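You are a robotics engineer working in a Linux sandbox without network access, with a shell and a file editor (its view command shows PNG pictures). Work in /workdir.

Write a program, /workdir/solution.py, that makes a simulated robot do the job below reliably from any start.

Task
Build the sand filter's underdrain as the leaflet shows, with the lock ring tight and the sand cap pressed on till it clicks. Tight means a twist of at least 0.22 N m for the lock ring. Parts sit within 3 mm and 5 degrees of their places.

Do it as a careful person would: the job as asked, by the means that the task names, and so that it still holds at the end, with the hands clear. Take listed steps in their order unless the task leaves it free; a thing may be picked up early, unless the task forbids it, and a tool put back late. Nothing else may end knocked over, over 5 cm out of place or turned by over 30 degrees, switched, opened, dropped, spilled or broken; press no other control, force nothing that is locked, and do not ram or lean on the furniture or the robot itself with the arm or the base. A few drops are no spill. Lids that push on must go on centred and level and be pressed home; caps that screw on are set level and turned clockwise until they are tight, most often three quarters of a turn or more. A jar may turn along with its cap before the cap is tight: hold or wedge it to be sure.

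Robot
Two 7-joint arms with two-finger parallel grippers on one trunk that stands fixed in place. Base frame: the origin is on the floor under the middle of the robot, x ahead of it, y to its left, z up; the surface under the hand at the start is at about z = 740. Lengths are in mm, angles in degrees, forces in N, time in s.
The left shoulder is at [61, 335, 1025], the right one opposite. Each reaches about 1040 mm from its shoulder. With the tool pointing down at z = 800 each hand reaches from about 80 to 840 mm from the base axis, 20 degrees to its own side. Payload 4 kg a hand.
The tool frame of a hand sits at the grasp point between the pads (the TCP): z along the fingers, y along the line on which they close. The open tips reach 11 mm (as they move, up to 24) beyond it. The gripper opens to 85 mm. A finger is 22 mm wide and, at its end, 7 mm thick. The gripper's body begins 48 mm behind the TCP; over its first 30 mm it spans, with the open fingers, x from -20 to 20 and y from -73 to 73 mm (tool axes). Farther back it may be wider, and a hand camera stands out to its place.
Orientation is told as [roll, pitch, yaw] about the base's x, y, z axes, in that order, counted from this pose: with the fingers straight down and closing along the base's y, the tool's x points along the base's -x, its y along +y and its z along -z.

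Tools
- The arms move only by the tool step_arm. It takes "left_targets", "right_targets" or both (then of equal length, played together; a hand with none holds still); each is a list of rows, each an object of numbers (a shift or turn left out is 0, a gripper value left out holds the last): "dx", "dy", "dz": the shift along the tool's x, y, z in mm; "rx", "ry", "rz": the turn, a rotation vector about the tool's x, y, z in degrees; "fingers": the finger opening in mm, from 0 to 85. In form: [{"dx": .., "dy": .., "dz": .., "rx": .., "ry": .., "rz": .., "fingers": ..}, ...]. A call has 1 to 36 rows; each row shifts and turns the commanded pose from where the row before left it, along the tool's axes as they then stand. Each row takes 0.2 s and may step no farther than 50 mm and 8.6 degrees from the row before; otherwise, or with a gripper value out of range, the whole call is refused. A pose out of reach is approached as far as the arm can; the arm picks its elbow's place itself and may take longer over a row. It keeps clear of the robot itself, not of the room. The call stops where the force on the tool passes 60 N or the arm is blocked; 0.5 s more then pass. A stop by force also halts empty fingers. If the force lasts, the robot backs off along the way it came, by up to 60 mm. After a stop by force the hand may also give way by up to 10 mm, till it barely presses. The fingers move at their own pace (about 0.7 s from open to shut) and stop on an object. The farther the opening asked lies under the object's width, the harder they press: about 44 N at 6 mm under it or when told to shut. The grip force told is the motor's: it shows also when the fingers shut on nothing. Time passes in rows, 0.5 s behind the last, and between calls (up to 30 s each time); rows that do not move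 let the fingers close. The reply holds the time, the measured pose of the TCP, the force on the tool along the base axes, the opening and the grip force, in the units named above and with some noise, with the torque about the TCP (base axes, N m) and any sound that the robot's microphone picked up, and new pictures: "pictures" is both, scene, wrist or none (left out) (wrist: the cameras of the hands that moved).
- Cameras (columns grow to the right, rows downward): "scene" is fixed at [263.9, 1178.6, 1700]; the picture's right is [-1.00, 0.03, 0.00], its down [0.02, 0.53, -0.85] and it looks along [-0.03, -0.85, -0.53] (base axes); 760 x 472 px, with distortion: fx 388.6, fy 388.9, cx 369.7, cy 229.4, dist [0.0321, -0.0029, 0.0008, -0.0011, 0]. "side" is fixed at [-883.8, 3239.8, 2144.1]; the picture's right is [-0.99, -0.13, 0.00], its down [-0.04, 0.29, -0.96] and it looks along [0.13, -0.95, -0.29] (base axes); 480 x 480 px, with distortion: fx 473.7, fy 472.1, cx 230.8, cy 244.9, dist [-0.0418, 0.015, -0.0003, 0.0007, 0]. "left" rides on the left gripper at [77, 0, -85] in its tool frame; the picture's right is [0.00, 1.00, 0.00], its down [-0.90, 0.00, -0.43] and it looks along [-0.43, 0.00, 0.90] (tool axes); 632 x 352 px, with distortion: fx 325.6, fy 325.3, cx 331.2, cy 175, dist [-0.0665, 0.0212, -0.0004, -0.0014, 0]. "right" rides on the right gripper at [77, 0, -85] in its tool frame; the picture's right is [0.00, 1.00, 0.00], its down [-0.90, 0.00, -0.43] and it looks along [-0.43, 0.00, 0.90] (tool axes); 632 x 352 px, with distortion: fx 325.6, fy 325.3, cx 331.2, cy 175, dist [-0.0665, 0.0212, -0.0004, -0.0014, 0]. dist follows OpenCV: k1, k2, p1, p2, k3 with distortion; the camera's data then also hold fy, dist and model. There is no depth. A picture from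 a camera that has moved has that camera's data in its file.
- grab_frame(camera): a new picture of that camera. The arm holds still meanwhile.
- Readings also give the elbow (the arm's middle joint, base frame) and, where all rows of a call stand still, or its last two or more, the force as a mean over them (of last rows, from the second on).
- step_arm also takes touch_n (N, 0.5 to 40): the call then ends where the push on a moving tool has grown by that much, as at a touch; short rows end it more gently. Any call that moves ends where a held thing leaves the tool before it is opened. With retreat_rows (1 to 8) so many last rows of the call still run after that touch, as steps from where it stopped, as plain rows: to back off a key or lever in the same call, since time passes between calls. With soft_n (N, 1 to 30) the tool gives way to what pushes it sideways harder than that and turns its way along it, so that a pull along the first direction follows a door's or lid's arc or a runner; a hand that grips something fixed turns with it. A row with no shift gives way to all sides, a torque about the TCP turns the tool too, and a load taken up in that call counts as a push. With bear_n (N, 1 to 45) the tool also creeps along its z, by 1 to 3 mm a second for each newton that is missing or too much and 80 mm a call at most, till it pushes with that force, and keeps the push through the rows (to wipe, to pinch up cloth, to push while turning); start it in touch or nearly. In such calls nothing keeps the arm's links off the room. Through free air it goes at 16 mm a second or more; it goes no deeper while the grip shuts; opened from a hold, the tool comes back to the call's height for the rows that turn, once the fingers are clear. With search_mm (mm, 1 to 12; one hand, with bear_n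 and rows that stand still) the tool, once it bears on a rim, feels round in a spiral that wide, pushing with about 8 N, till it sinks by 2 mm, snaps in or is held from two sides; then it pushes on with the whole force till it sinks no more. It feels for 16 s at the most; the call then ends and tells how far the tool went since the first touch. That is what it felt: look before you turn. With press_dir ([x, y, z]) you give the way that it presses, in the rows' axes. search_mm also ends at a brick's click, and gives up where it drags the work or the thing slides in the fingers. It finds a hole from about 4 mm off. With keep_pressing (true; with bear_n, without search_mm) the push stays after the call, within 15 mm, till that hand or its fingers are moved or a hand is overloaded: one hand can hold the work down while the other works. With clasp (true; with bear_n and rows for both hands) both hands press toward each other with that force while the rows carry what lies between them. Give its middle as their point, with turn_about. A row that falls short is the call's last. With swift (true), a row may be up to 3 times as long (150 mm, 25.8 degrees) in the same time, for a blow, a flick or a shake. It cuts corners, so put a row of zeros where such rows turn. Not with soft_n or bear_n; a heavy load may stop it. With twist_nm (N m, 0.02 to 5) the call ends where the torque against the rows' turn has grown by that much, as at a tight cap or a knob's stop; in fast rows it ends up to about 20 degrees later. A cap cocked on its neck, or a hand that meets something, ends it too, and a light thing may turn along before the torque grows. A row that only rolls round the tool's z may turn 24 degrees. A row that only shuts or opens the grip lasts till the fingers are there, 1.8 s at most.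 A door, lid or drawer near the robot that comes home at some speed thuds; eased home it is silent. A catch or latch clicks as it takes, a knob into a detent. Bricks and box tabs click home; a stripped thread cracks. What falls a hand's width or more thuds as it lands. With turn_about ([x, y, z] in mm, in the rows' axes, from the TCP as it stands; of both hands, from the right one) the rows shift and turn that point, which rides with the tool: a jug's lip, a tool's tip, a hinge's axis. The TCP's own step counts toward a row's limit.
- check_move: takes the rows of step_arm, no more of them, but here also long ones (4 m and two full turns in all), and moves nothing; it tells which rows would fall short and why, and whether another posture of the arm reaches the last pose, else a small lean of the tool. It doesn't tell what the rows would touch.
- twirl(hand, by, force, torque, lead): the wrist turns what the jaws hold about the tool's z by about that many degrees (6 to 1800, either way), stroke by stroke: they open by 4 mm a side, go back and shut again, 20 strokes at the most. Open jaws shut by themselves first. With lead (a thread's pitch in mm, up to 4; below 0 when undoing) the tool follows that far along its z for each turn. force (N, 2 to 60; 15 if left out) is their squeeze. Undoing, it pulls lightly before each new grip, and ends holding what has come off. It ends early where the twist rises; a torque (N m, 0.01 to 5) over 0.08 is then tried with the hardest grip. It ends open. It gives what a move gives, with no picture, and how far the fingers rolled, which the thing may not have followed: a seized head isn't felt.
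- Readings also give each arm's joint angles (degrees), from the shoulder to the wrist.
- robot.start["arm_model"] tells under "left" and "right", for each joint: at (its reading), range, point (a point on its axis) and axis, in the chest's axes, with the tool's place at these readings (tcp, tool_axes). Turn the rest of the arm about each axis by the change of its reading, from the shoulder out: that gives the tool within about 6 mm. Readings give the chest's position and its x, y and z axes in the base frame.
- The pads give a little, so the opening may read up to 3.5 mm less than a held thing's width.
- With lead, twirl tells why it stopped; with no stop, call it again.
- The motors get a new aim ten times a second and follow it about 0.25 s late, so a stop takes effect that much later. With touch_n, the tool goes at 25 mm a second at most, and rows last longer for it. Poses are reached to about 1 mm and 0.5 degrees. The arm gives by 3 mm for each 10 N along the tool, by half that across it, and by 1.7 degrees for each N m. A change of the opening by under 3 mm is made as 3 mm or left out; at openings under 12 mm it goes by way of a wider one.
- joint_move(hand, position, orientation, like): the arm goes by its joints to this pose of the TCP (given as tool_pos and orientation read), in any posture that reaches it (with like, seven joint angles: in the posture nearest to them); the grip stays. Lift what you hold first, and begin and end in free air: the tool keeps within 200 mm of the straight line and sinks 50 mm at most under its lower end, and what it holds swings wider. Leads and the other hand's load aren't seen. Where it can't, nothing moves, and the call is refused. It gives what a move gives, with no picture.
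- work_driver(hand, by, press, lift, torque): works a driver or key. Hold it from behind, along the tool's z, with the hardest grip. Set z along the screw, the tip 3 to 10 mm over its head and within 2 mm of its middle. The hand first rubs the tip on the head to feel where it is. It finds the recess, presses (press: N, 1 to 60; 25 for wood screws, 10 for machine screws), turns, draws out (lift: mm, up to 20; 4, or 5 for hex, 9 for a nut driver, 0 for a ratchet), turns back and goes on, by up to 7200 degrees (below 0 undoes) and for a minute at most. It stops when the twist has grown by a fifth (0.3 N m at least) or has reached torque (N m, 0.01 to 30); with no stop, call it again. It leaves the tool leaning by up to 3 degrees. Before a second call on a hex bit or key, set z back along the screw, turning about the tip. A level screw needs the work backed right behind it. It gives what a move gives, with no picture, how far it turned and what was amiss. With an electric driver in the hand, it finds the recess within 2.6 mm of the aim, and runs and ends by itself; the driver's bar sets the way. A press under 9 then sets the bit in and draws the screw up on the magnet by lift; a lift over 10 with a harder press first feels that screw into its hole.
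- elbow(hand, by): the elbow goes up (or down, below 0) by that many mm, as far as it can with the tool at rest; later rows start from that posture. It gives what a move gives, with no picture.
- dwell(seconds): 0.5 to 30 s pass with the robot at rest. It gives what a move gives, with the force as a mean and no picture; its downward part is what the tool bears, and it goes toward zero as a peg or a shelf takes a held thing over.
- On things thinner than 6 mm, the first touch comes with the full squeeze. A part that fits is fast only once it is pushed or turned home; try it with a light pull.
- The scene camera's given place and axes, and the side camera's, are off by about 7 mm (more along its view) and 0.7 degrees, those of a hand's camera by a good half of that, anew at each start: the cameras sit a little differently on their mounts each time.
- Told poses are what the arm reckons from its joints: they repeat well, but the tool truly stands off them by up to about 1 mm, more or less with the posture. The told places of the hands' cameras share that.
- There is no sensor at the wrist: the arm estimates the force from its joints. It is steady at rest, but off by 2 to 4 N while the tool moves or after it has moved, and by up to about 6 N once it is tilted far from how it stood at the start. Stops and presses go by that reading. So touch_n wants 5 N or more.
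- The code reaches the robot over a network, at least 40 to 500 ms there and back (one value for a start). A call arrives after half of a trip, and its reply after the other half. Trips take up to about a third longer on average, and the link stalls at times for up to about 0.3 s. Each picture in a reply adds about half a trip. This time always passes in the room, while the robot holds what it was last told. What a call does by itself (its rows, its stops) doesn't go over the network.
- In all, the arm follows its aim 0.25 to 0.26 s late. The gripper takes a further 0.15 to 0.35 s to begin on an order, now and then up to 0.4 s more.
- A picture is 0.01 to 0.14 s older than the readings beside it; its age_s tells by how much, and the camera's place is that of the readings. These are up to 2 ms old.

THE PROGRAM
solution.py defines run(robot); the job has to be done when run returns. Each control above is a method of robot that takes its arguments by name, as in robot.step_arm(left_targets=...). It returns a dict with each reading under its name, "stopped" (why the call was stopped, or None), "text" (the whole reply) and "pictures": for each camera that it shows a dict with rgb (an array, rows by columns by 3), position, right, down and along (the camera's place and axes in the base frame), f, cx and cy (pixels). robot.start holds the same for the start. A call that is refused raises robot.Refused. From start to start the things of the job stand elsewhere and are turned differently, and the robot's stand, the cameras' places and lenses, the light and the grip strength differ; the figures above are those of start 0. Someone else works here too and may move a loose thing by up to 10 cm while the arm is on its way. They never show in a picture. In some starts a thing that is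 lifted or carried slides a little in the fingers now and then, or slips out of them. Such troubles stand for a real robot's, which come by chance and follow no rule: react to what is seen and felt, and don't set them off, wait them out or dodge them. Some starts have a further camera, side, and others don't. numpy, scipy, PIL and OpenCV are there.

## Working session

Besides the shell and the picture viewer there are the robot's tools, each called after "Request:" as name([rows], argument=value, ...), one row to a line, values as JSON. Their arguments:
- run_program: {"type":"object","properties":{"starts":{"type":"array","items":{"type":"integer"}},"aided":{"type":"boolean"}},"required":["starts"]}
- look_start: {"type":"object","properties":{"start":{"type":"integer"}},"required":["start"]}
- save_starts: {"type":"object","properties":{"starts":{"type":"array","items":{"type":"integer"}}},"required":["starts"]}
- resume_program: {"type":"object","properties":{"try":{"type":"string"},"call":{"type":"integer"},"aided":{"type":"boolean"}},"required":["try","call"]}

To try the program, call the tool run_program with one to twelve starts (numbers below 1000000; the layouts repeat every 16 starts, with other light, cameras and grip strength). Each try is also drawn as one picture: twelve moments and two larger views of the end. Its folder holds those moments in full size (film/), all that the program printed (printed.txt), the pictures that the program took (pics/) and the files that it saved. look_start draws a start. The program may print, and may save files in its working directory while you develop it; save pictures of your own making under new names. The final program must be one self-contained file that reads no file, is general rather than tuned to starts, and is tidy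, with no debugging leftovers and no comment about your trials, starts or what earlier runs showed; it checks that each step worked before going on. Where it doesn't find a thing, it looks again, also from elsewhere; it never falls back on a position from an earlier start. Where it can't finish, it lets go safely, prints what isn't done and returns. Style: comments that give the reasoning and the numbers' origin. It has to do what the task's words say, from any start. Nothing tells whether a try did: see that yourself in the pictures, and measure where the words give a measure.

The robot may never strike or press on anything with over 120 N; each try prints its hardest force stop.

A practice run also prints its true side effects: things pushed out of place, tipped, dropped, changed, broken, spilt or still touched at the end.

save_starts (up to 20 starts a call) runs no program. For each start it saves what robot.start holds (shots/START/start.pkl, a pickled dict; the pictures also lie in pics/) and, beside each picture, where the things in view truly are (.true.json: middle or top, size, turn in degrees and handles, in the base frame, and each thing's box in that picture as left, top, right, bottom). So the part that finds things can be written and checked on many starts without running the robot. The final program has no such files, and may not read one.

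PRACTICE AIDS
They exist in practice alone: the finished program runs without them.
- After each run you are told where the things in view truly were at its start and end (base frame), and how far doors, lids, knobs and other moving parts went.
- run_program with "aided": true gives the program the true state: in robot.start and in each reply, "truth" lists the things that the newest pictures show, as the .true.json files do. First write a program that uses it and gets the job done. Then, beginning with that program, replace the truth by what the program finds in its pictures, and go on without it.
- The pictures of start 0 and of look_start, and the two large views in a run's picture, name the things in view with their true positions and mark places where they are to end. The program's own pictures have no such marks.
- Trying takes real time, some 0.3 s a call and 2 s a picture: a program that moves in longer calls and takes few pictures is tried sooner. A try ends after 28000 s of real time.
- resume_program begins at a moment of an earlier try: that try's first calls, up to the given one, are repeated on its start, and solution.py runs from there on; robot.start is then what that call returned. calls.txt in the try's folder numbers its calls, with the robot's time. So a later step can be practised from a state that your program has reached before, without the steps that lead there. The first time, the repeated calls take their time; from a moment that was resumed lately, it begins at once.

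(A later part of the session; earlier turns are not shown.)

```bash
cd /workdir && cat src/60_world.py src/70_job.py dev/debug.py dev/m_prep.py dev/build.sh dev/lib.py
```

```text
# ---------------------------------------------------------------------------
# What lies where.
# ---------------------------------------------------------------------------

class World:
    """The table and the things on it, kept up to date from every picture."""

    def __init__(self):
        self.table = 740.0                      # as the task gives it; measured with the cameras' mounts
        self.border = None                      # outline of the table top, as far as seen
        self.things = []

    def all(self, kind):
        return [t for t in self.things if t.kind is kind]

    def one(self, kind):
        return next(iter(self.all(kind)), None)

    def missing(self):
        return [kind for kind in PARTS + (HOLDER,)
                if sum(not t.doubt for t in self.all(kind)) < (8 if kind is LATERAL else 1)]

    def room_on_table(self, point):
        return cv2.pointPolygonTest(self.border, (float(point[0]), float(point[1])), True)

    def map_table(self, pictures):
        """The table top is the convex hull of all that shows its colour."""
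        points = [] if self.border is None else [self.border]
        for picture in pictures:
            teal = cv2.morphologyEx((picture.classes == TEAL).astype(np.uint8), cv2.MORPH_OPEN, np.ones((15, 15)))
            if teal.any():
                corners = cv2.convexHull(cv2.findNonZero(teal))[:, 0]
                points.append(picture.on_plane(corners, Z * self.table)[:, :2].astype(np.float32))
        if not points:
            raise Setback("the table isn't in view")
        self.border = cv2.convexHull(np.vstack(points))[:, 0]

    def map_leaflet(self, pictures):
        """Search for the board as a white area with bare table before it and to both its sides."""
        best, spans = np.array([800.0, 0.0, 0.0]), ((280, 20), (360, 30), (30, 5))
        for margin in (24, 6):
            ups, sides = np.array([0.1, 0.2, 0.3, 0.45])[:, None] * (139, 0, 263), np.linspace(-185, 185, 12)[:, None] * Y
            inside = np.vstack([sides + margin * unit((139, 0, 263)), ups + Y * (210 - margin), ups - Y * (210 - margin)])
            outside = np.vstack([sides - X * margin, ups + Y * (210 + margin), ups - Y * (210 + margin)])
            grid = np.stack(np.meshgrid(*[np.arange(-s, s + 0.1, d) for s, d in spans]), -1).reshape(-1, 3) + best
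            score = np.zeros(len(grid))
            for yaw in np.unique(grid[:, 2]):
                rows = grid[:, 2] == yaw
                origins = np.column_stack([grid[rows, :2], np.full(rows.sum(), self.table)])[:, None]
                for picture in pictures:
                    a, b = (picture.class_at(picture.project((origins + points @ turn(Z * yaw).T).reshape(-1, 3)))
                            .reshape(rows.sum(), -1) for points in (inside, outside))
                    score[rows] += np.sum(((a == WHITE) & (b == TEAL)) - 1.0 * (a == TEAL), 1)
            best, spans = grid[score.argmax()], ((32, 4), (40, 5), (6, 1))
        self.things = [t for t in self.things if t.kind is not LEAFLET]
        if score.max() > 12:
            self.things.append(Thing(LEAFLET, pose((*best[:2], self.table), turn(Z * best[2]))))

    def others(self, thing):
        return [t for t in self.things if t is not thing and not t.doubt]

    def track(self, picture, thing, window=6.0, taken=None):
        """Refit a resting thing near its last pose. Returns the fit and the mean vote under it."""
        votes, others = evidence(picture, thing.kind, taken), self.others(thing)
        fit = refine([picture], thing.kind, thing.pose, others=others, reaches=(3, 2, 1.5, 1.5))
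        if fit.support < 0.85:
            start = slide(picture, thing.kind, thing.pose, votes, window)[1]
            fit = max(fit, refine([picture], thing.kind, start, others=others), key=lambda f: f.support)
        return fit, coverage(picture, thing.kind, fit.pose, votes)[1]

    def observe(self, picture, skip=()):
        """Bring the map in line with a picture. Returns the things that it bears out."""
        taken, confirmed = off_table(picture), []
        for thing in self.things:
            if thing.doubt or not picture.may_show(thing):
                continue
            if thing.kind is not LEAFLET and not thing.built_in and thing not in skip:
                fit, vote = self.track(picture, thing)
                if fit.support > 0.65 and fit.share > 0.3 and vote > 0.2:
                    confirmed.append(thing)
                    if fit.share > 0.55:
                        thing.pose = fit.pose
                elif fit.share > 0.3 and (vote < -0.2 or fit.share > 0.7 and fit.support < 0.55):
                    thing.doubt = 100.0         # it is gone from there, by 10 cm at most if someone moved it
                    continue
            taken |= grow(picture.silhouette(thing.kind, thing.pose), 8 if thing.kind is LEAFLET else 3)
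        unsure = [t for t in self.things if t not in confirmed and not t.built_in and t not in skip]
        kinds = [kind for kind in PARTS + (HOLDER,) if kind in self.missing() or any(t.kind is kind for t in unsure)]
        for kind, fit in detect(picture, kinds, taken, self.table, self.others(None)):
            found = Thing(kind, fit.pose)
            if fit.support < 0.7 or fit.share < 0.55 or self.room_on_table(found.middle) < 0:
                continue
            # It is a thing that was missed at its place, else a new one, else one that has moved unseen.
            same = sorted((t for t in unsure if t.kind is kind), key=lambda t: (not t.doubt, norm(t.middle - found.middle)))
            near = [t for t in same if norm(t.middle - found.middle) < (25 if not t.doubt else 130)]
            if not near and len(self.all(kind)) < (8 if kind is LATERAL else 1):
                self.things.append(found)
                confirmed.append(found)
            elif same:
                thing = (near + same)[0]
                thing.pose, thing.doubt = fit.pose, 0.0
                unsure.remove(thing)
                confirmed.append(thing)
        return confirmed

    def calibrate(self, arm, pictures):
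        """Find the mount, and the table's height, at which the things keep their places in all these pictures."""
        things = [t for t in self.others(None) if t.kind in PARTS and t.kind is not PIPE]
        motion, errors = np.zeros(6), [np.inf]
        for window in (14, 4):
            sightings = []
            for picture in pictures:
                for i, thing in enumerate(things):
                    if picture.may_show(thing):
                        fit, vote = self.track(picture, thing, window)
                        if fit.support > 0.7 and fit.share > 0.7 and vote > 0.3:
                            sightings.append((picture, i, picture.project(carry(fit.pose, [thing.kind.middle]))[0]))
            if len(sightings) < 12:
                return False
            middles = np.array([t.middle for t in things])

            def misfit(x):
                mount = moved(GIVEN_MOUNT, GIVEN_MOUNT, x[:6])
                places = middles + np.column_stack([x[7:].reshape(-1, 2), np.full(len(things), x[6])])
                for picture in pictures:
                    picture.mount_at(mount)
                pixels = np.concatenate([p.project(places[i:i + 1])[0] - pixel for p, i, pixel in sightings])
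                # The task gives the mount's error as about 4 mm and 0.4 degrees; a sighting is good to 0.5 px.
                return np.concatenate([pixels / 0.5, x[:3] / 8, x[3:6] / 0.8, x[6:] / 30])

            x = least_squares(misfit, np.concatenate([motion, np.zeros(1 + 2 * len(things))]), loss="soft_l1").x
            errors, motion = np.abs(misfit(x)[:2 * len(sightings)]) * 0.5, x[:6]
            for thing, shift in zip(things, x[7:].reshape(-1, 2)):
                thing.pose = shifted(thing.pose, (*shift, 0))
            self.set_table(self.table + x[6])
        arm.mount, arm.table = moved(GIVEN_MOUNT, GIVEN_MOUNT, motion), self.table
        return np.median(errors) < 0.8

    def set_table(self, height):
        for thing in self.things:
            thing.pose = shifted(thing.pose, Z * (height - self.table))
        self.table = height

    def obstacles(self, but=()):
        """Points on all things; one that has gone astray blocks the whole patch where it may be."""
        clouds = [np.zeros((0, 3))]
        for thing in self.things:
            if thing not in but:
                clouds.append(thing.cloud)
                if thing.doubt and thing.kind is PIPE:
                    clouds += [thing.cloud[::20] + r * level(a) for r in (50, 100) for a in range(0, 360, 20)]
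        return np.vstack(clouds)


def clearance(arm, p, opening, points, limit=40.0):
    """The least distance from the hand at pose p, and from what it holds, to these points."""
    boxes = hand_boxes(opening)
    local = carry(inverse(p), points)
    local = local[(np.abs(local[:, :2]).max(1) < 100 + limit) & (local[:, 2] < boxes[0, 1, 2] + limit)]
    gap = gap_to_boxes(boxes, local)
    if arm.held is not None:
        gap = min(gap, thing_clearance(arm.held.kind, p @ arm.grip, points, limit))
    return min(gap, limit)


def thing_clearance(kind, at, points, limit=40.0):
    """The least distance from the cylinder round a thing to these points."""
    local = carry(inverse(at), points) - kind.middle
    out = np.maximum(np.hypot(local[:, 0], local[:, 1]) - kind.radius, 0)
    beyond = np.maximum(np.abs(local[:, 2]) - kind.length / 2, 0)
    return float(np.hypot(out, beyond).min(initial=limit))


# ---------------------------------------------------------------------------
# The job.
# ---------------------------------------------------------------------------

class Job:
    def __init__(self, robot):
        self.robot = robot
        self.arms = self.left, self.right = Arm(robot, "left"), Arm(robot, "right")
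        self.world = World()

    def travel(self, arm, target, fingers=None, but=()):
        """Take the hand to a pose by the lowest way that clears everything."""
        points = self.world.obstacles(but=(arm.held, *but))
        opening = max(arm.opening, fingers or 0)
        # Things are known to a few mm, so 20 is ample; near its ends a way can't be clearer than they are.
        wanted = min(20, *(clearance(arm, p, opening, points) - 1 for p in (arm.aim, target)))
        for other_way in (False, True):
            best = (-1, None)
            for height in np.arange(min(arm.aim[2, 3], target[2, 3]), max(1130, arm.aim[2, 3] + 1), 25):
                route = arm.route(target, height, other_way)
                halves = [pose((a[:3, 3] + b[:3, 3]) / 2, b[:3, :3]) for a, b in zip([arm.aim] + route, route)]
                gap = min(clearance(arm, p, opening, points) for p in route + halves)
                if gap > best[0]:
                    best = gap, route
                if gap >= wanted:
                    break
            stop = arm.follow(best[1] + [target], fingers)
            if stop:
                raise Setback("%s hand: %s" % (arm.side, stop))
            if arm.is_at(target, 5, 3):
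                return
            arm.raise_elbow()
        raise Setback("the %s hand can't get there" % arm.side)

    def park(self, arm):
        """Out of the other arm's way and above the leaflet's height."""
        place = pose((330, arm.sign * 520, self.world.table + 330), arm.aim[:3, :3])
        if norm(arm.aim[:3, 3] - place[:3, 3]) > 10:
            yaw = lean_and_yaw(arm.aim[:3, :3])[1]
            turned = [pose(place[:3, 3], tool_axes(yaw + d)) for d in (0, 30, -30, 60, -60)]
            self.travel(arm, next(p for p in turned if abs(arm.twist(p)) < 155))
            arm.raise_elbow()

    def overview(self, arm):
        """Pictures of this arm's half of the table, from higher than anything on it."""
        pictures = []
        for x, y, pitch in ((500, 60, -8), (300, 130, 6), (330, 420, 6), (540, 400, -10), (400, 250, -3)):
            place = pose((x, arm.sign * y, self.world.table + 360), tool_axes(0 if y < 200 else arm.sign * 40, pitch))
            self.travel(arm, place, fingers=85)
            pictures.append(arm.look())
        return pictures

    def survey(self):
        pictures = {}
        self.park(self.right)
        for arm in self.arms:
            pictures[arm] = self.overview(arm)
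            self.park(arm)
        everything = pictures[self.left] + pictures[self.right]
        self.world.map_table(everything)
        self.world.map_leaflet(everything)
        for picture in everything:
            self.world.observe(picture)
        return pictures

    def calibrate(self, arm, pictures):
        """Look at a cluster of parts from all round, leaning both ways, and solve for the camera's mount."""
        parts = [t.middle for t in self.world.others(None) if t.kind in PARTS and t.kind is not PIPE]
        points = self.world.obstacles()
        spots = [np.array([x, arm.sign * y, self.world.table]) for x in range(420, 621, 40) for y in range(60, 341, 40)]
        spots.sort(key=lambda s: -sum(np.exp(-(norm(p - s) / 150) ** 2) for p in parts))
        for spot in spots[:12:4]:
            for twist, pitch in ((140, 0), (85, -28), (30, 20), (-30, -25), (-85, 20), (-140, -5)):
                yaw = heading(spot - arm.shoulder) + 180 - twist
                for distance in range(130, 331, 25):
                    view = backed(pose(spot, tool_axes(yaw, pitch)), distance)
                    if arm.reaches(view) and clearance(arm, view, 85, points) >= 35:
                        self.travel(arm, view, fingers=85)
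                        pictures.append(arm.look())
                        break
            if self.world.calibrate(arm, pictures):
                return self.park(arm)
        raise Setback("the %s camera's mount couldn't be measured" % arm.side)

    def prepare(self):
        pictures = self.survey()
        for arm in self.arms:
            self.calibrate(arm, pictures[arm])
        everything = pictures[self.left][:5] + pictures[self.right][:5]
        self.world.border = None
        self.world.map_table(everything)
        self.world.map_leaflet(everything)
        for arm in self.arms:
            for picture in pictures[arm]:
                self.world.observe(picture)


# ---- dev only: logging
import pickle as _pk, time as _tm
np.set_printoptions(precision=2,suppress=True,linewidth=170)
_N=[0]; _JOB=[None]
def log(*a): print('[%.0f]'%max(x.reply['clock'] for x in _JOB[0].arms) if _JOB[0] else '',*[round(float(v),2) if isinstance(v,(float,np.floating)) else v for v in a])
_look=Arm.look
def _look2(self):
    p=_look(self); _N[0]+=1; p.n=_N[0]
    w=_JOB[0].world
    d={k:v for k,v in p.data.items() if k!='rgb'}
    cv2.imwrite('p%03d.png'%p.n,np.asarray(p.data['rgb'])[:,:,::-1])
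    _pk.dump(dict(data=d,tool=p.tool,opening=self.opening,mount=None if self.mount is GIVEN_MOUNT else self.mount,table=w.table,border=w.border,side=self.side,
        things=[(t.kind.name,t.pose,t.built_in,t.doubt,t is self.held) for t in w.things]),open('p%03d.pkl'%p.n,'wb'))
    log('  pic',p.n,self.side,self.tool[:3,3])
    return p
Arm.look=_look2
_follow=Arm.follow
def _follow2(self,poses,fingers=None,**o):
    r=_follow(self,poses,fingers,**o)
    known=('left','right','chest','clock')
    extra=[l for l in self.reply['text'].split('\n') if not l.startswith(known) or 'short' in l]
    if r or extra: log('   follow',self.side,o,self.tool[:3,3],'F',self.force,'open',self.opening,' | '.join(extra)[:330])
    return r
Arm.follow=_follow2
_call=Arm.call
def _call2(self,c,**a):
    r=_call(self,c,**a)
    log('   call',c,a,self.tool[:3,3],self.joints,'F',self.force,' | '.join(l for l in r['text'].split('\n') if not l.startswith(('left','right','chest','clock')))[:500]); return r
Arm.call=_call2
_init=Job.__init__
def _init2(self,robot): _init(self,robot); _JOB[0]=self
Job.__init__=_init2
def dump_world(w):
    for t in w.things: log('    ',t.kind.name,t.middle,'tilt',angle_between(t.axis,Z),'yaw',heading(t.axis if t.kind is LATERAL else t.pose[:3,0]),'doubt',t.doubt)
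def save_state(job,name):
    w=job.world
    _pk.dump(dict(table=w.table,border=w.border,things=[(t.kind.name,{k:v for k,v in t.__dict__.items() if k!='kind'}) for t in w.things],
      arms=[(a.mount,getattr(a,'table',740)) for a in job.arms]),open(name+'.state','wb'))
    log('STATE',name)
def load_state(job,s):
    K={k.name:k for k in PARTS+(HOLDER,LEAFLET)}; w=job.world; w.table,w.border=s['table'],s['border']; w.things=[]
    for n,d in s['things']: t=Thing(K[n],None); t.__dict__.update(d); w.things.append(t)
    for a,(m,t) in zip(job.arms,s['arms']): a.mount,a.table=m,t
def run(robot):
    j=Job(robot); t=_tm.process_time(); j.prepare(); dump_world(j.world)
    for a in j.arms:
        d=inverse(GIVEN_MOUNT)@a.mount; log(a.side,d[:3,3],turn_vector(d[:3,:3]),a.table,a.joints,a.twist(a.tool))
    log(j.world.border.round().tolist(),_tm.process_time()-t); save_state(j,'prep')
#!/bin/bash
# build.sh [main file]  -> dev build with logging
cd /workdir; cat src/*.py dev/debug.py ${1:-/dev/null} > solution.py; python3 -c "import solution" && wc -l solution.py
import pickle,json,glob,time,sys,os
for _f in sorted(glob.glob('/workdir/src/*.py')): exec(compile(open(_f).read(),_f,'exec'))
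np.set_printoptions(precision=2,suppress=True,linewidth=160)
PAL=np.array([(255,255,255),(200,150,170),(30,30,30),(0,0,255),(0,140,255),(0,230,230),(0,200,0),(255,60,0),(120,110,50),(90,0,90)],np.uint8)
def load(f): return pickle.load(open(f,'rb'))
def start_pic(s,h):
    st=load(f'/workdir/shots/{s}/start.pkl')
    return Picture(st['pictures'][h],pose(st[h+'_tool_pos'],from_rpy(*st[h+'_orientation'])),st[h+'_opening'],GIVEN_MOUNT)
def overlay(p,items,sc=1,cls=False):
    im=PAL[p.classes] if cls else np.ascontiguousarray(p.data['rgb'][:,:,::-1])
    im=cv2.resize(im,None,fx=sc,fy=sc,interpolation=cv2.INTER_CUBIC)
    for k,at in items:
        e=p.edges(k,at,2)
        for q,o in zip(p.project(e.points),e.offset): cv2.circle(im,tuple(np.round((q+.5)*sc-.5).astype(int).tolist()),0 if sc<2 else 1,(0,255,255) if abs(o)<1 else (255,0,255),-1)
    return im
def grid(ims,cols,f='/tmp/a.png'):
    ims=list(ims)
    while len(ims)%cols: ims.append(ims[0]*0)
    cv2.imwrite(f,np.vstack([np.hstack(ims[i:i+cols]) for i in range(0,len(ims),cols)]))
```

Request:
run_program(starts=[3,0])

```text
start 3: the program ran to its end; ended at 130 s after 52 calls; force stops 0; side effects: none; picture: runs/008_start3/film.png
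truly, at the start (base frame, mm): filter hub middle [606.0, 113.0, 772.0], turned -104.0 degrees; slotted lateral middle [336.0, 166.0, 754.0], turned -167.0 degrees; slotted lateral middle [756.0, 300.0, 754.0], turned 149.0 degrees; slotted lateral middle [397.0, 282.0, 754.0], turned -63.0 degrees; slotted lateral middle [356.0, 8.0, 754.0], turned -96.0 degrees; slotted lateral middle [301.0, 296.0, 754.0], turned -49.0 degrees; slotted lateral middle [606.0, 426.0, 754.0], turned -6.0 degrees; slotted lateral middle [450.0, 81.0, 754.0], turned 129.0 degrees; slotted lateral middle [529.0, 315.0, 754.0], turned -46.0 degrees; hub cover middle [487.0, -104.0, 747.0], turned -168.0 degrees; standpipe middle [487.0, -455.0, 827.0], turned 102.0 degrees; diffuser basket middle [601.0, -262.0, 756.0], turned 101.0 degrees; diffuser shield middle [306.0, -123.0, 746.0], turned 94.0 degrees; lock ring middle [594.0, -118.0, 748.0], turned -97.0 degrees; sand cap middle [463.0, -200.0, 751.0], turned -58.0 degrees; leaflet middle [808.0, 0.0, 873.0], turned -85.0 degrees
truly, at the end (base frame, mm): filter hub middle [606.0, 113.0, 772.0], turned -104.0 degrees; slotted lateral middle [336.0, 166.0, 754.0], turned -167.0 degrees; slotted lateral middle [397.0, 282.0, 754.0], turned -63.0 degrees; slotted lateral middle [356.0, 8.0, 754.0], turned -96.0 degrees; slotted lateral middle [301.0, 296.0, 754.0], turned -49.0 degrees; slotted lateral middle [606.0, 426.0, 754.0], turned -6.0 degrees; slotted lateral middle [450.0, 81.0, 754.0], turned 129.0 degrees; slotted lateral middle [529.0, 315.0, 754.0], turned -46.0 degrees; hub cover middle [487.0, -104.0, 747.0], turned -168.0 degrees; sealing ring middle [381.0, -360.0, 744.0], turned 45.0 degrees; standpipe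 middle [487.0, -455.0, 827.0], turned 102.0 degrees; diffuser basket middle [601.0, -262.0, 756.0], turned 101.0 degrees; diffuser shield middle [306.0, -123.0, 746.0], turned 94.0 degrees; lock ring middle [594.0, -118.0, 748.0], turned -97.0 degrees; sand cap middle [463.0, -200.0, 751.0], turned -58.0 degrees; pipe holder middle [580.0, -385.0, 753.0], turned -90.0 degrees
ft [420.3 219.  870.2]
[64]   pic 12 left [406.7 159.6 855.5]
[68]   pic 13 left [390.5 251.9 862.4]
[72]   pic 14 left [474.1 231.  858.3]
[76]   pic 15 left [403.2 178.3 862.4]
[80]   pic 16 left [414.7 228.9 869.5]
[94]   pic 17 right [ 499.8 -139.1  870. ]
[98]   pic 18 right [ 530.2 -192.4  855.1]
[102]   pic 19 right [ 455.6 -135.   862.6]
[106]   pic 20 right [531.8 -94.9 857.9]
[110]   pic 21 right [ 514.7 -181.4  862.6]
[113]   pic 22 right [ 489.  -136.3  869.8]
[130]      sand cap [ 462.39 -200.68  751.86] tilt 0.0 yaw 6.92 doubt 0.0
[130]      pipe holder [ 578.08 -385.35  753.46] tilt 0.0 yaw 2.08 doubt 0.0
[130]      lock ring [ 592.18 -118.09  748.46] tilt 0.0 yaw 7.21 doubt 0.0
[130]      filter hub [605.12 111.1  772.46] tilt 0.0 yaw 30.51 doubt 0.0
[130]      diffuser basket [ 599.47 -261.88  756.46] tilt 0.0 yaw 1.71 doubt 0.0
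[130]      hub cover [ 486.45 -104.06  747.21] tilt 0.0 yaw -1.49 doubt 0.0
[130]      slotted lateral [528.25 314.18 754.46] tilt 90.0 yaw -46.48 doubt 0.0
[130]      slotted lateral [606.23 425.05 754.46] tilt 90.0 yaw -7.05 doubt 0.0
[130]      slotted lateral [450.32  79.63 754.46] tilt 90.0 yaw 128.16 doubt 0.0
[130]      sealing ring [ 378.91 -361.57  744.21] tilt 0.0 yaw 1.4 doubt 0.0
[130]      diffuser shield [ 306.37 -123.82  746.46] tilt 0.0 yaw 0.25 doubt 0.0
[130]      slotted lateral [301.47 293.45 754.46] tilt 90.0 yaw -49.31 doubt 0.0
[130]      slotted lateral [334.11 167.13 754.46] tilt 90.0 yaw -166.6 doubt 0.0
[130]      slotted lateral [354.89   7.7  754.46] tilt 90.0 yaw -95.66 doubt 0.0
[130]      slotted lateral [396.79 278.9  754.46] tilt 90.0 yaw -63.19 doubt 0.0
[130]      slotted lateral [754.78 298.49 754.46] tilt 90.0 yaw 148.71 doubt 0.0
[130]      standpipe [ 484.56 -454.65  827.96] tilt 0.0 yaw 0.03 doubt 0.0
[130]      leaflet [808.13  -1.59 871.96] tilt 0.0 yaw 5.0 doubt 0.0
[130] left [ 2.83 -2.   -4.17] [-0.35  0.44  0.06] 740.11 [26.0, 3.3, 65.9, 100.4, -3.2, 78.3, -81.8] -87.97
[130] right [-0.15  2.5   3.43] [-0.17 -0.02  0.58] 740.46 [-18.2, 2.9, 18.0, 99.0, -0.9, 78.3, -129.5] 131.65
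[130] [[1301.0, -768.0], [962.0, 596.0], [959.0, 596.0], [915.0, 598.0], [744.0, 600.0], [375.0, 598.0], [328.0, 598.0], [269.0, 597.0], [265.0, 597.0], [251.0, 580.0], [250.0, 569.0], [250.0, 543.0], [250.0, 466.0], [249.0, -306.0], [249.0, -582.0], [250.0, -665.0], [250.0, -677.0], [259.0, -697.0], [1126.0, -915.0], [1145.0, -918.0], [1157.0, -913.0], [1182.0, -902.0]] 23.68
[130] STATE prep

start 0: the program ran to its end; ended at 124 s after 53 calls; force stops 0; side effects: none; picture: runs/008_start0/film.png
truly, at the start (base frame, mm): filter hub middle [582.0, -8.0, 772.0], turned -15.0 degrees; slotted lateral middle [736.0, 177.0, 754.0], turned -77.0 degrees; slotted lateral middle [629.0, 322.0, 754.0], turned 38.0 degrees; slotted lateral middle [775.0, 280.0, 754.0], turned 164.0 degrees; slotted lateral middle [761.0, 422.0, 754.0], turned 96.0 degrees; slotted lateral middle [473.0, 296.0, 754.0], turned -140.0 degrees; slotted lateral middle [455.0, 192.0, 754.0], turned 1.0 degrees; slotted lateral middle [450.0, 114.0, 754.0], turned -154.0 degrees; slotted lateral middle [571.0, 177.0, 754.0], turned -113.0 degrees; hub cover middle [398.0, -293.0, 747.0], turned -136.0 degrees; sealing ring middle [512.0, -150.0, 744.0], turned 33.0 degrees; standpipe middle [838.0, -268.0, 827.0], turned -99.0 degrees; diffuser basket middle [627.0, -447.0, 756.0], turned 28.0 degrees; diffuser shield middle [465.0, 9.0, 746.0], turned 130.0 degrees; lock ring middle [376.0, -122.0, 748.0], turned -165.0 degrees; sand cap middle [611.0, -217.0, 751.0], turned -4.0 degrees
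truly, at the end (base frame, mm): filter hub middle [582.0, -8.0, 772.0], turned -15.0 degrees; slotted lateral middle [736.0, 177.0, 754.0], turned -77.0 degrees; slotted lateral middle [629.0, 322.0, 754.0], turned 38.0 degrees; slotted lateral middle [775.0, 280.0, 754.0], turned 164.0 degrees; slotted lateral middle [761.0, 422.0, 754.0], turned 96.0 degrees; slotted lateral middle [473.0, 296.0, 754.0], turned -140.0 degrees; slotted lateral middle [455.0, 192.0, 754.0], turned 1.0 degrees; slotted lateral middle [450.0, 114.0, 754.0], turned -154.0 degrees; slotted lateral middle [571.0, 177.0, 754.0], turned -113.0 degrees; hub cover middle [398.0, -293.0, 747.0], turned -136.0 degrees; sealing ring middle [512.0, -150.0, 744.0], turned 33.0 degrees; standpipe middle [838.0, -268.0, 827.0], turned -99.0 degrees; diffuser basket middle [627.0, -447.0, 756.0], turned 28.0 degrees; diffuser shield middle [465.0, 9.0, 746.0], turned 130.0 degrees; lock ring middle [376.0, -122.0, 748.0], turned -165.0 degrees; sand cap middle [611.0, -217.0, 751.0], turned -4.0 degrees
[72]   pic 15 left [478.2 100.3 862. ]
[75]   pic 16 left [495.1 149.8 869.4]
[90]   pic 17 right [500.1 -60.1 870. ]
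[94]   pic 18 right [ 536.4 -109.7  854.9]
[97]   pic 19 right [455.2 -61.1 862.7]
[100]   pic 20 right [525.5 -11.9 857.6]
[104]   pic 21 right [ 519.4 -100.4  862.3]
[107]   pic 22 right [489.  -58.1 869.4]
[124]      sealing ring [ 512.31 -150.03  744.26] tilt 0.0 yaw 1.95 doubt 0.0
[124]      sand cap [ 611.92 -218.17  751.91] tilt 0.0 yaw 0.16 doubt 0.0
[124]      pipe holder [ 681.18 -337.21  753.51] tilt 0.0 yaw 2.05 doubt 0.0
[124]      diffuser shield [464.68   8.59 746.51] tilt 0.0 yaw 1.18 doubt 0.0
[124]      slotted lateral [473.43 295.07 754.51] tilt 90.0 yaw -140.11 doubt 0.0
[124]      slotted lateral [571.   176.92 754.51] tilt 90.0 yaw -112.71 doubt 0.0
[124]      slotted lateral [627.56 320.91 754.51] tilt 90.0 yaw 38.01 doubt 0.0
[124]      slotted lateral [450.03 113.82 754.51] tilt 90.0 yaw -154.31 doubt 0.0
[124]      slotted lateral [736.9  177.56 754.51] tilt 90.0 yaw -76.2 doubt 0.0
[124]      lock ring [ 375.68 -121.94  748.51] tilt 0.0 yaw -3.7 doubt 0.0
[124]      hub cover [ 397.82 -294.01  747.26] tilt 0.0 yaw -1.74 doubt 0.0
[124]      slotted lateral [454.35 191.08 754.51] tilt 90.0 yaw 1.37 doubt 0.0
[124]      slotted lateral [775.57 280.04 754.51] tilt 90.0 yaw 164.28 doubt 0.0
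[124]      slotted lateral [761.68 422.15 754.51] tilt 90.0 yaw 96.48 doubt 0.0
[124]      filter hub [582.04  -8.3  772.51] tilt 0.0 yaw 29.91 doubt 0.0
[124]      diffuser basket [ 625.84 -446.82  756.51] tilt 0.0 yaw -0.34 doubt 0.0
[124]      standpipe [ 841.12 -267.87  828.01] tilt 0.0 yaw 0.62 doubt 0.0
[124]      leaflet [904.13 -18.41 872.01] tilt 0.0 yaw -5.0 doubt 0.0
[124] left [ 1.5   2.99 -9.34] [-0.03 -0.17  0.39] 740.23 [39.2, 7.9, 84.9, 100.4, -8.0, 79.0, -68.6] -81.5
[124] right [-1.16 -4.48 -1.3 ] [-0.01 -0.18 -0.13] 740.51 [-26.3, 2.9, 9.7, 99.2, -0.5, 77.9, -152.2] 154.04
[124] [[1072.0, -261.0], [1065.0, 581.0], [1064.0, 617.0], [1042.0, 643.0], [1027.0, 643.0], [993.0, 644.0], [826.0, 647.0], [539.0, 649.0], [364.0, 647.0], [361.0, 647.0], [349.0, 627.0], [349.0, 617.0], [347.0, 587.0], [345.0, 442.0], [345.0, 313.0], [345.0, 94.0], [345.0, -221.0], [345.0, -367.0], [347.0, -577.0], [348.0, -627.0], [349.0, -636.0], [362.0, -647.0], [363.0, -648.0], [388.0, -650.0], [710.0, -651.0], [818.0, -650.0], [833.0, -650.0], [1031.0, -648.0], [1047.0, -647.0], [1067.0, -623.0], [1068.0, -605.0]] 29.55
[124] STATE prep
```

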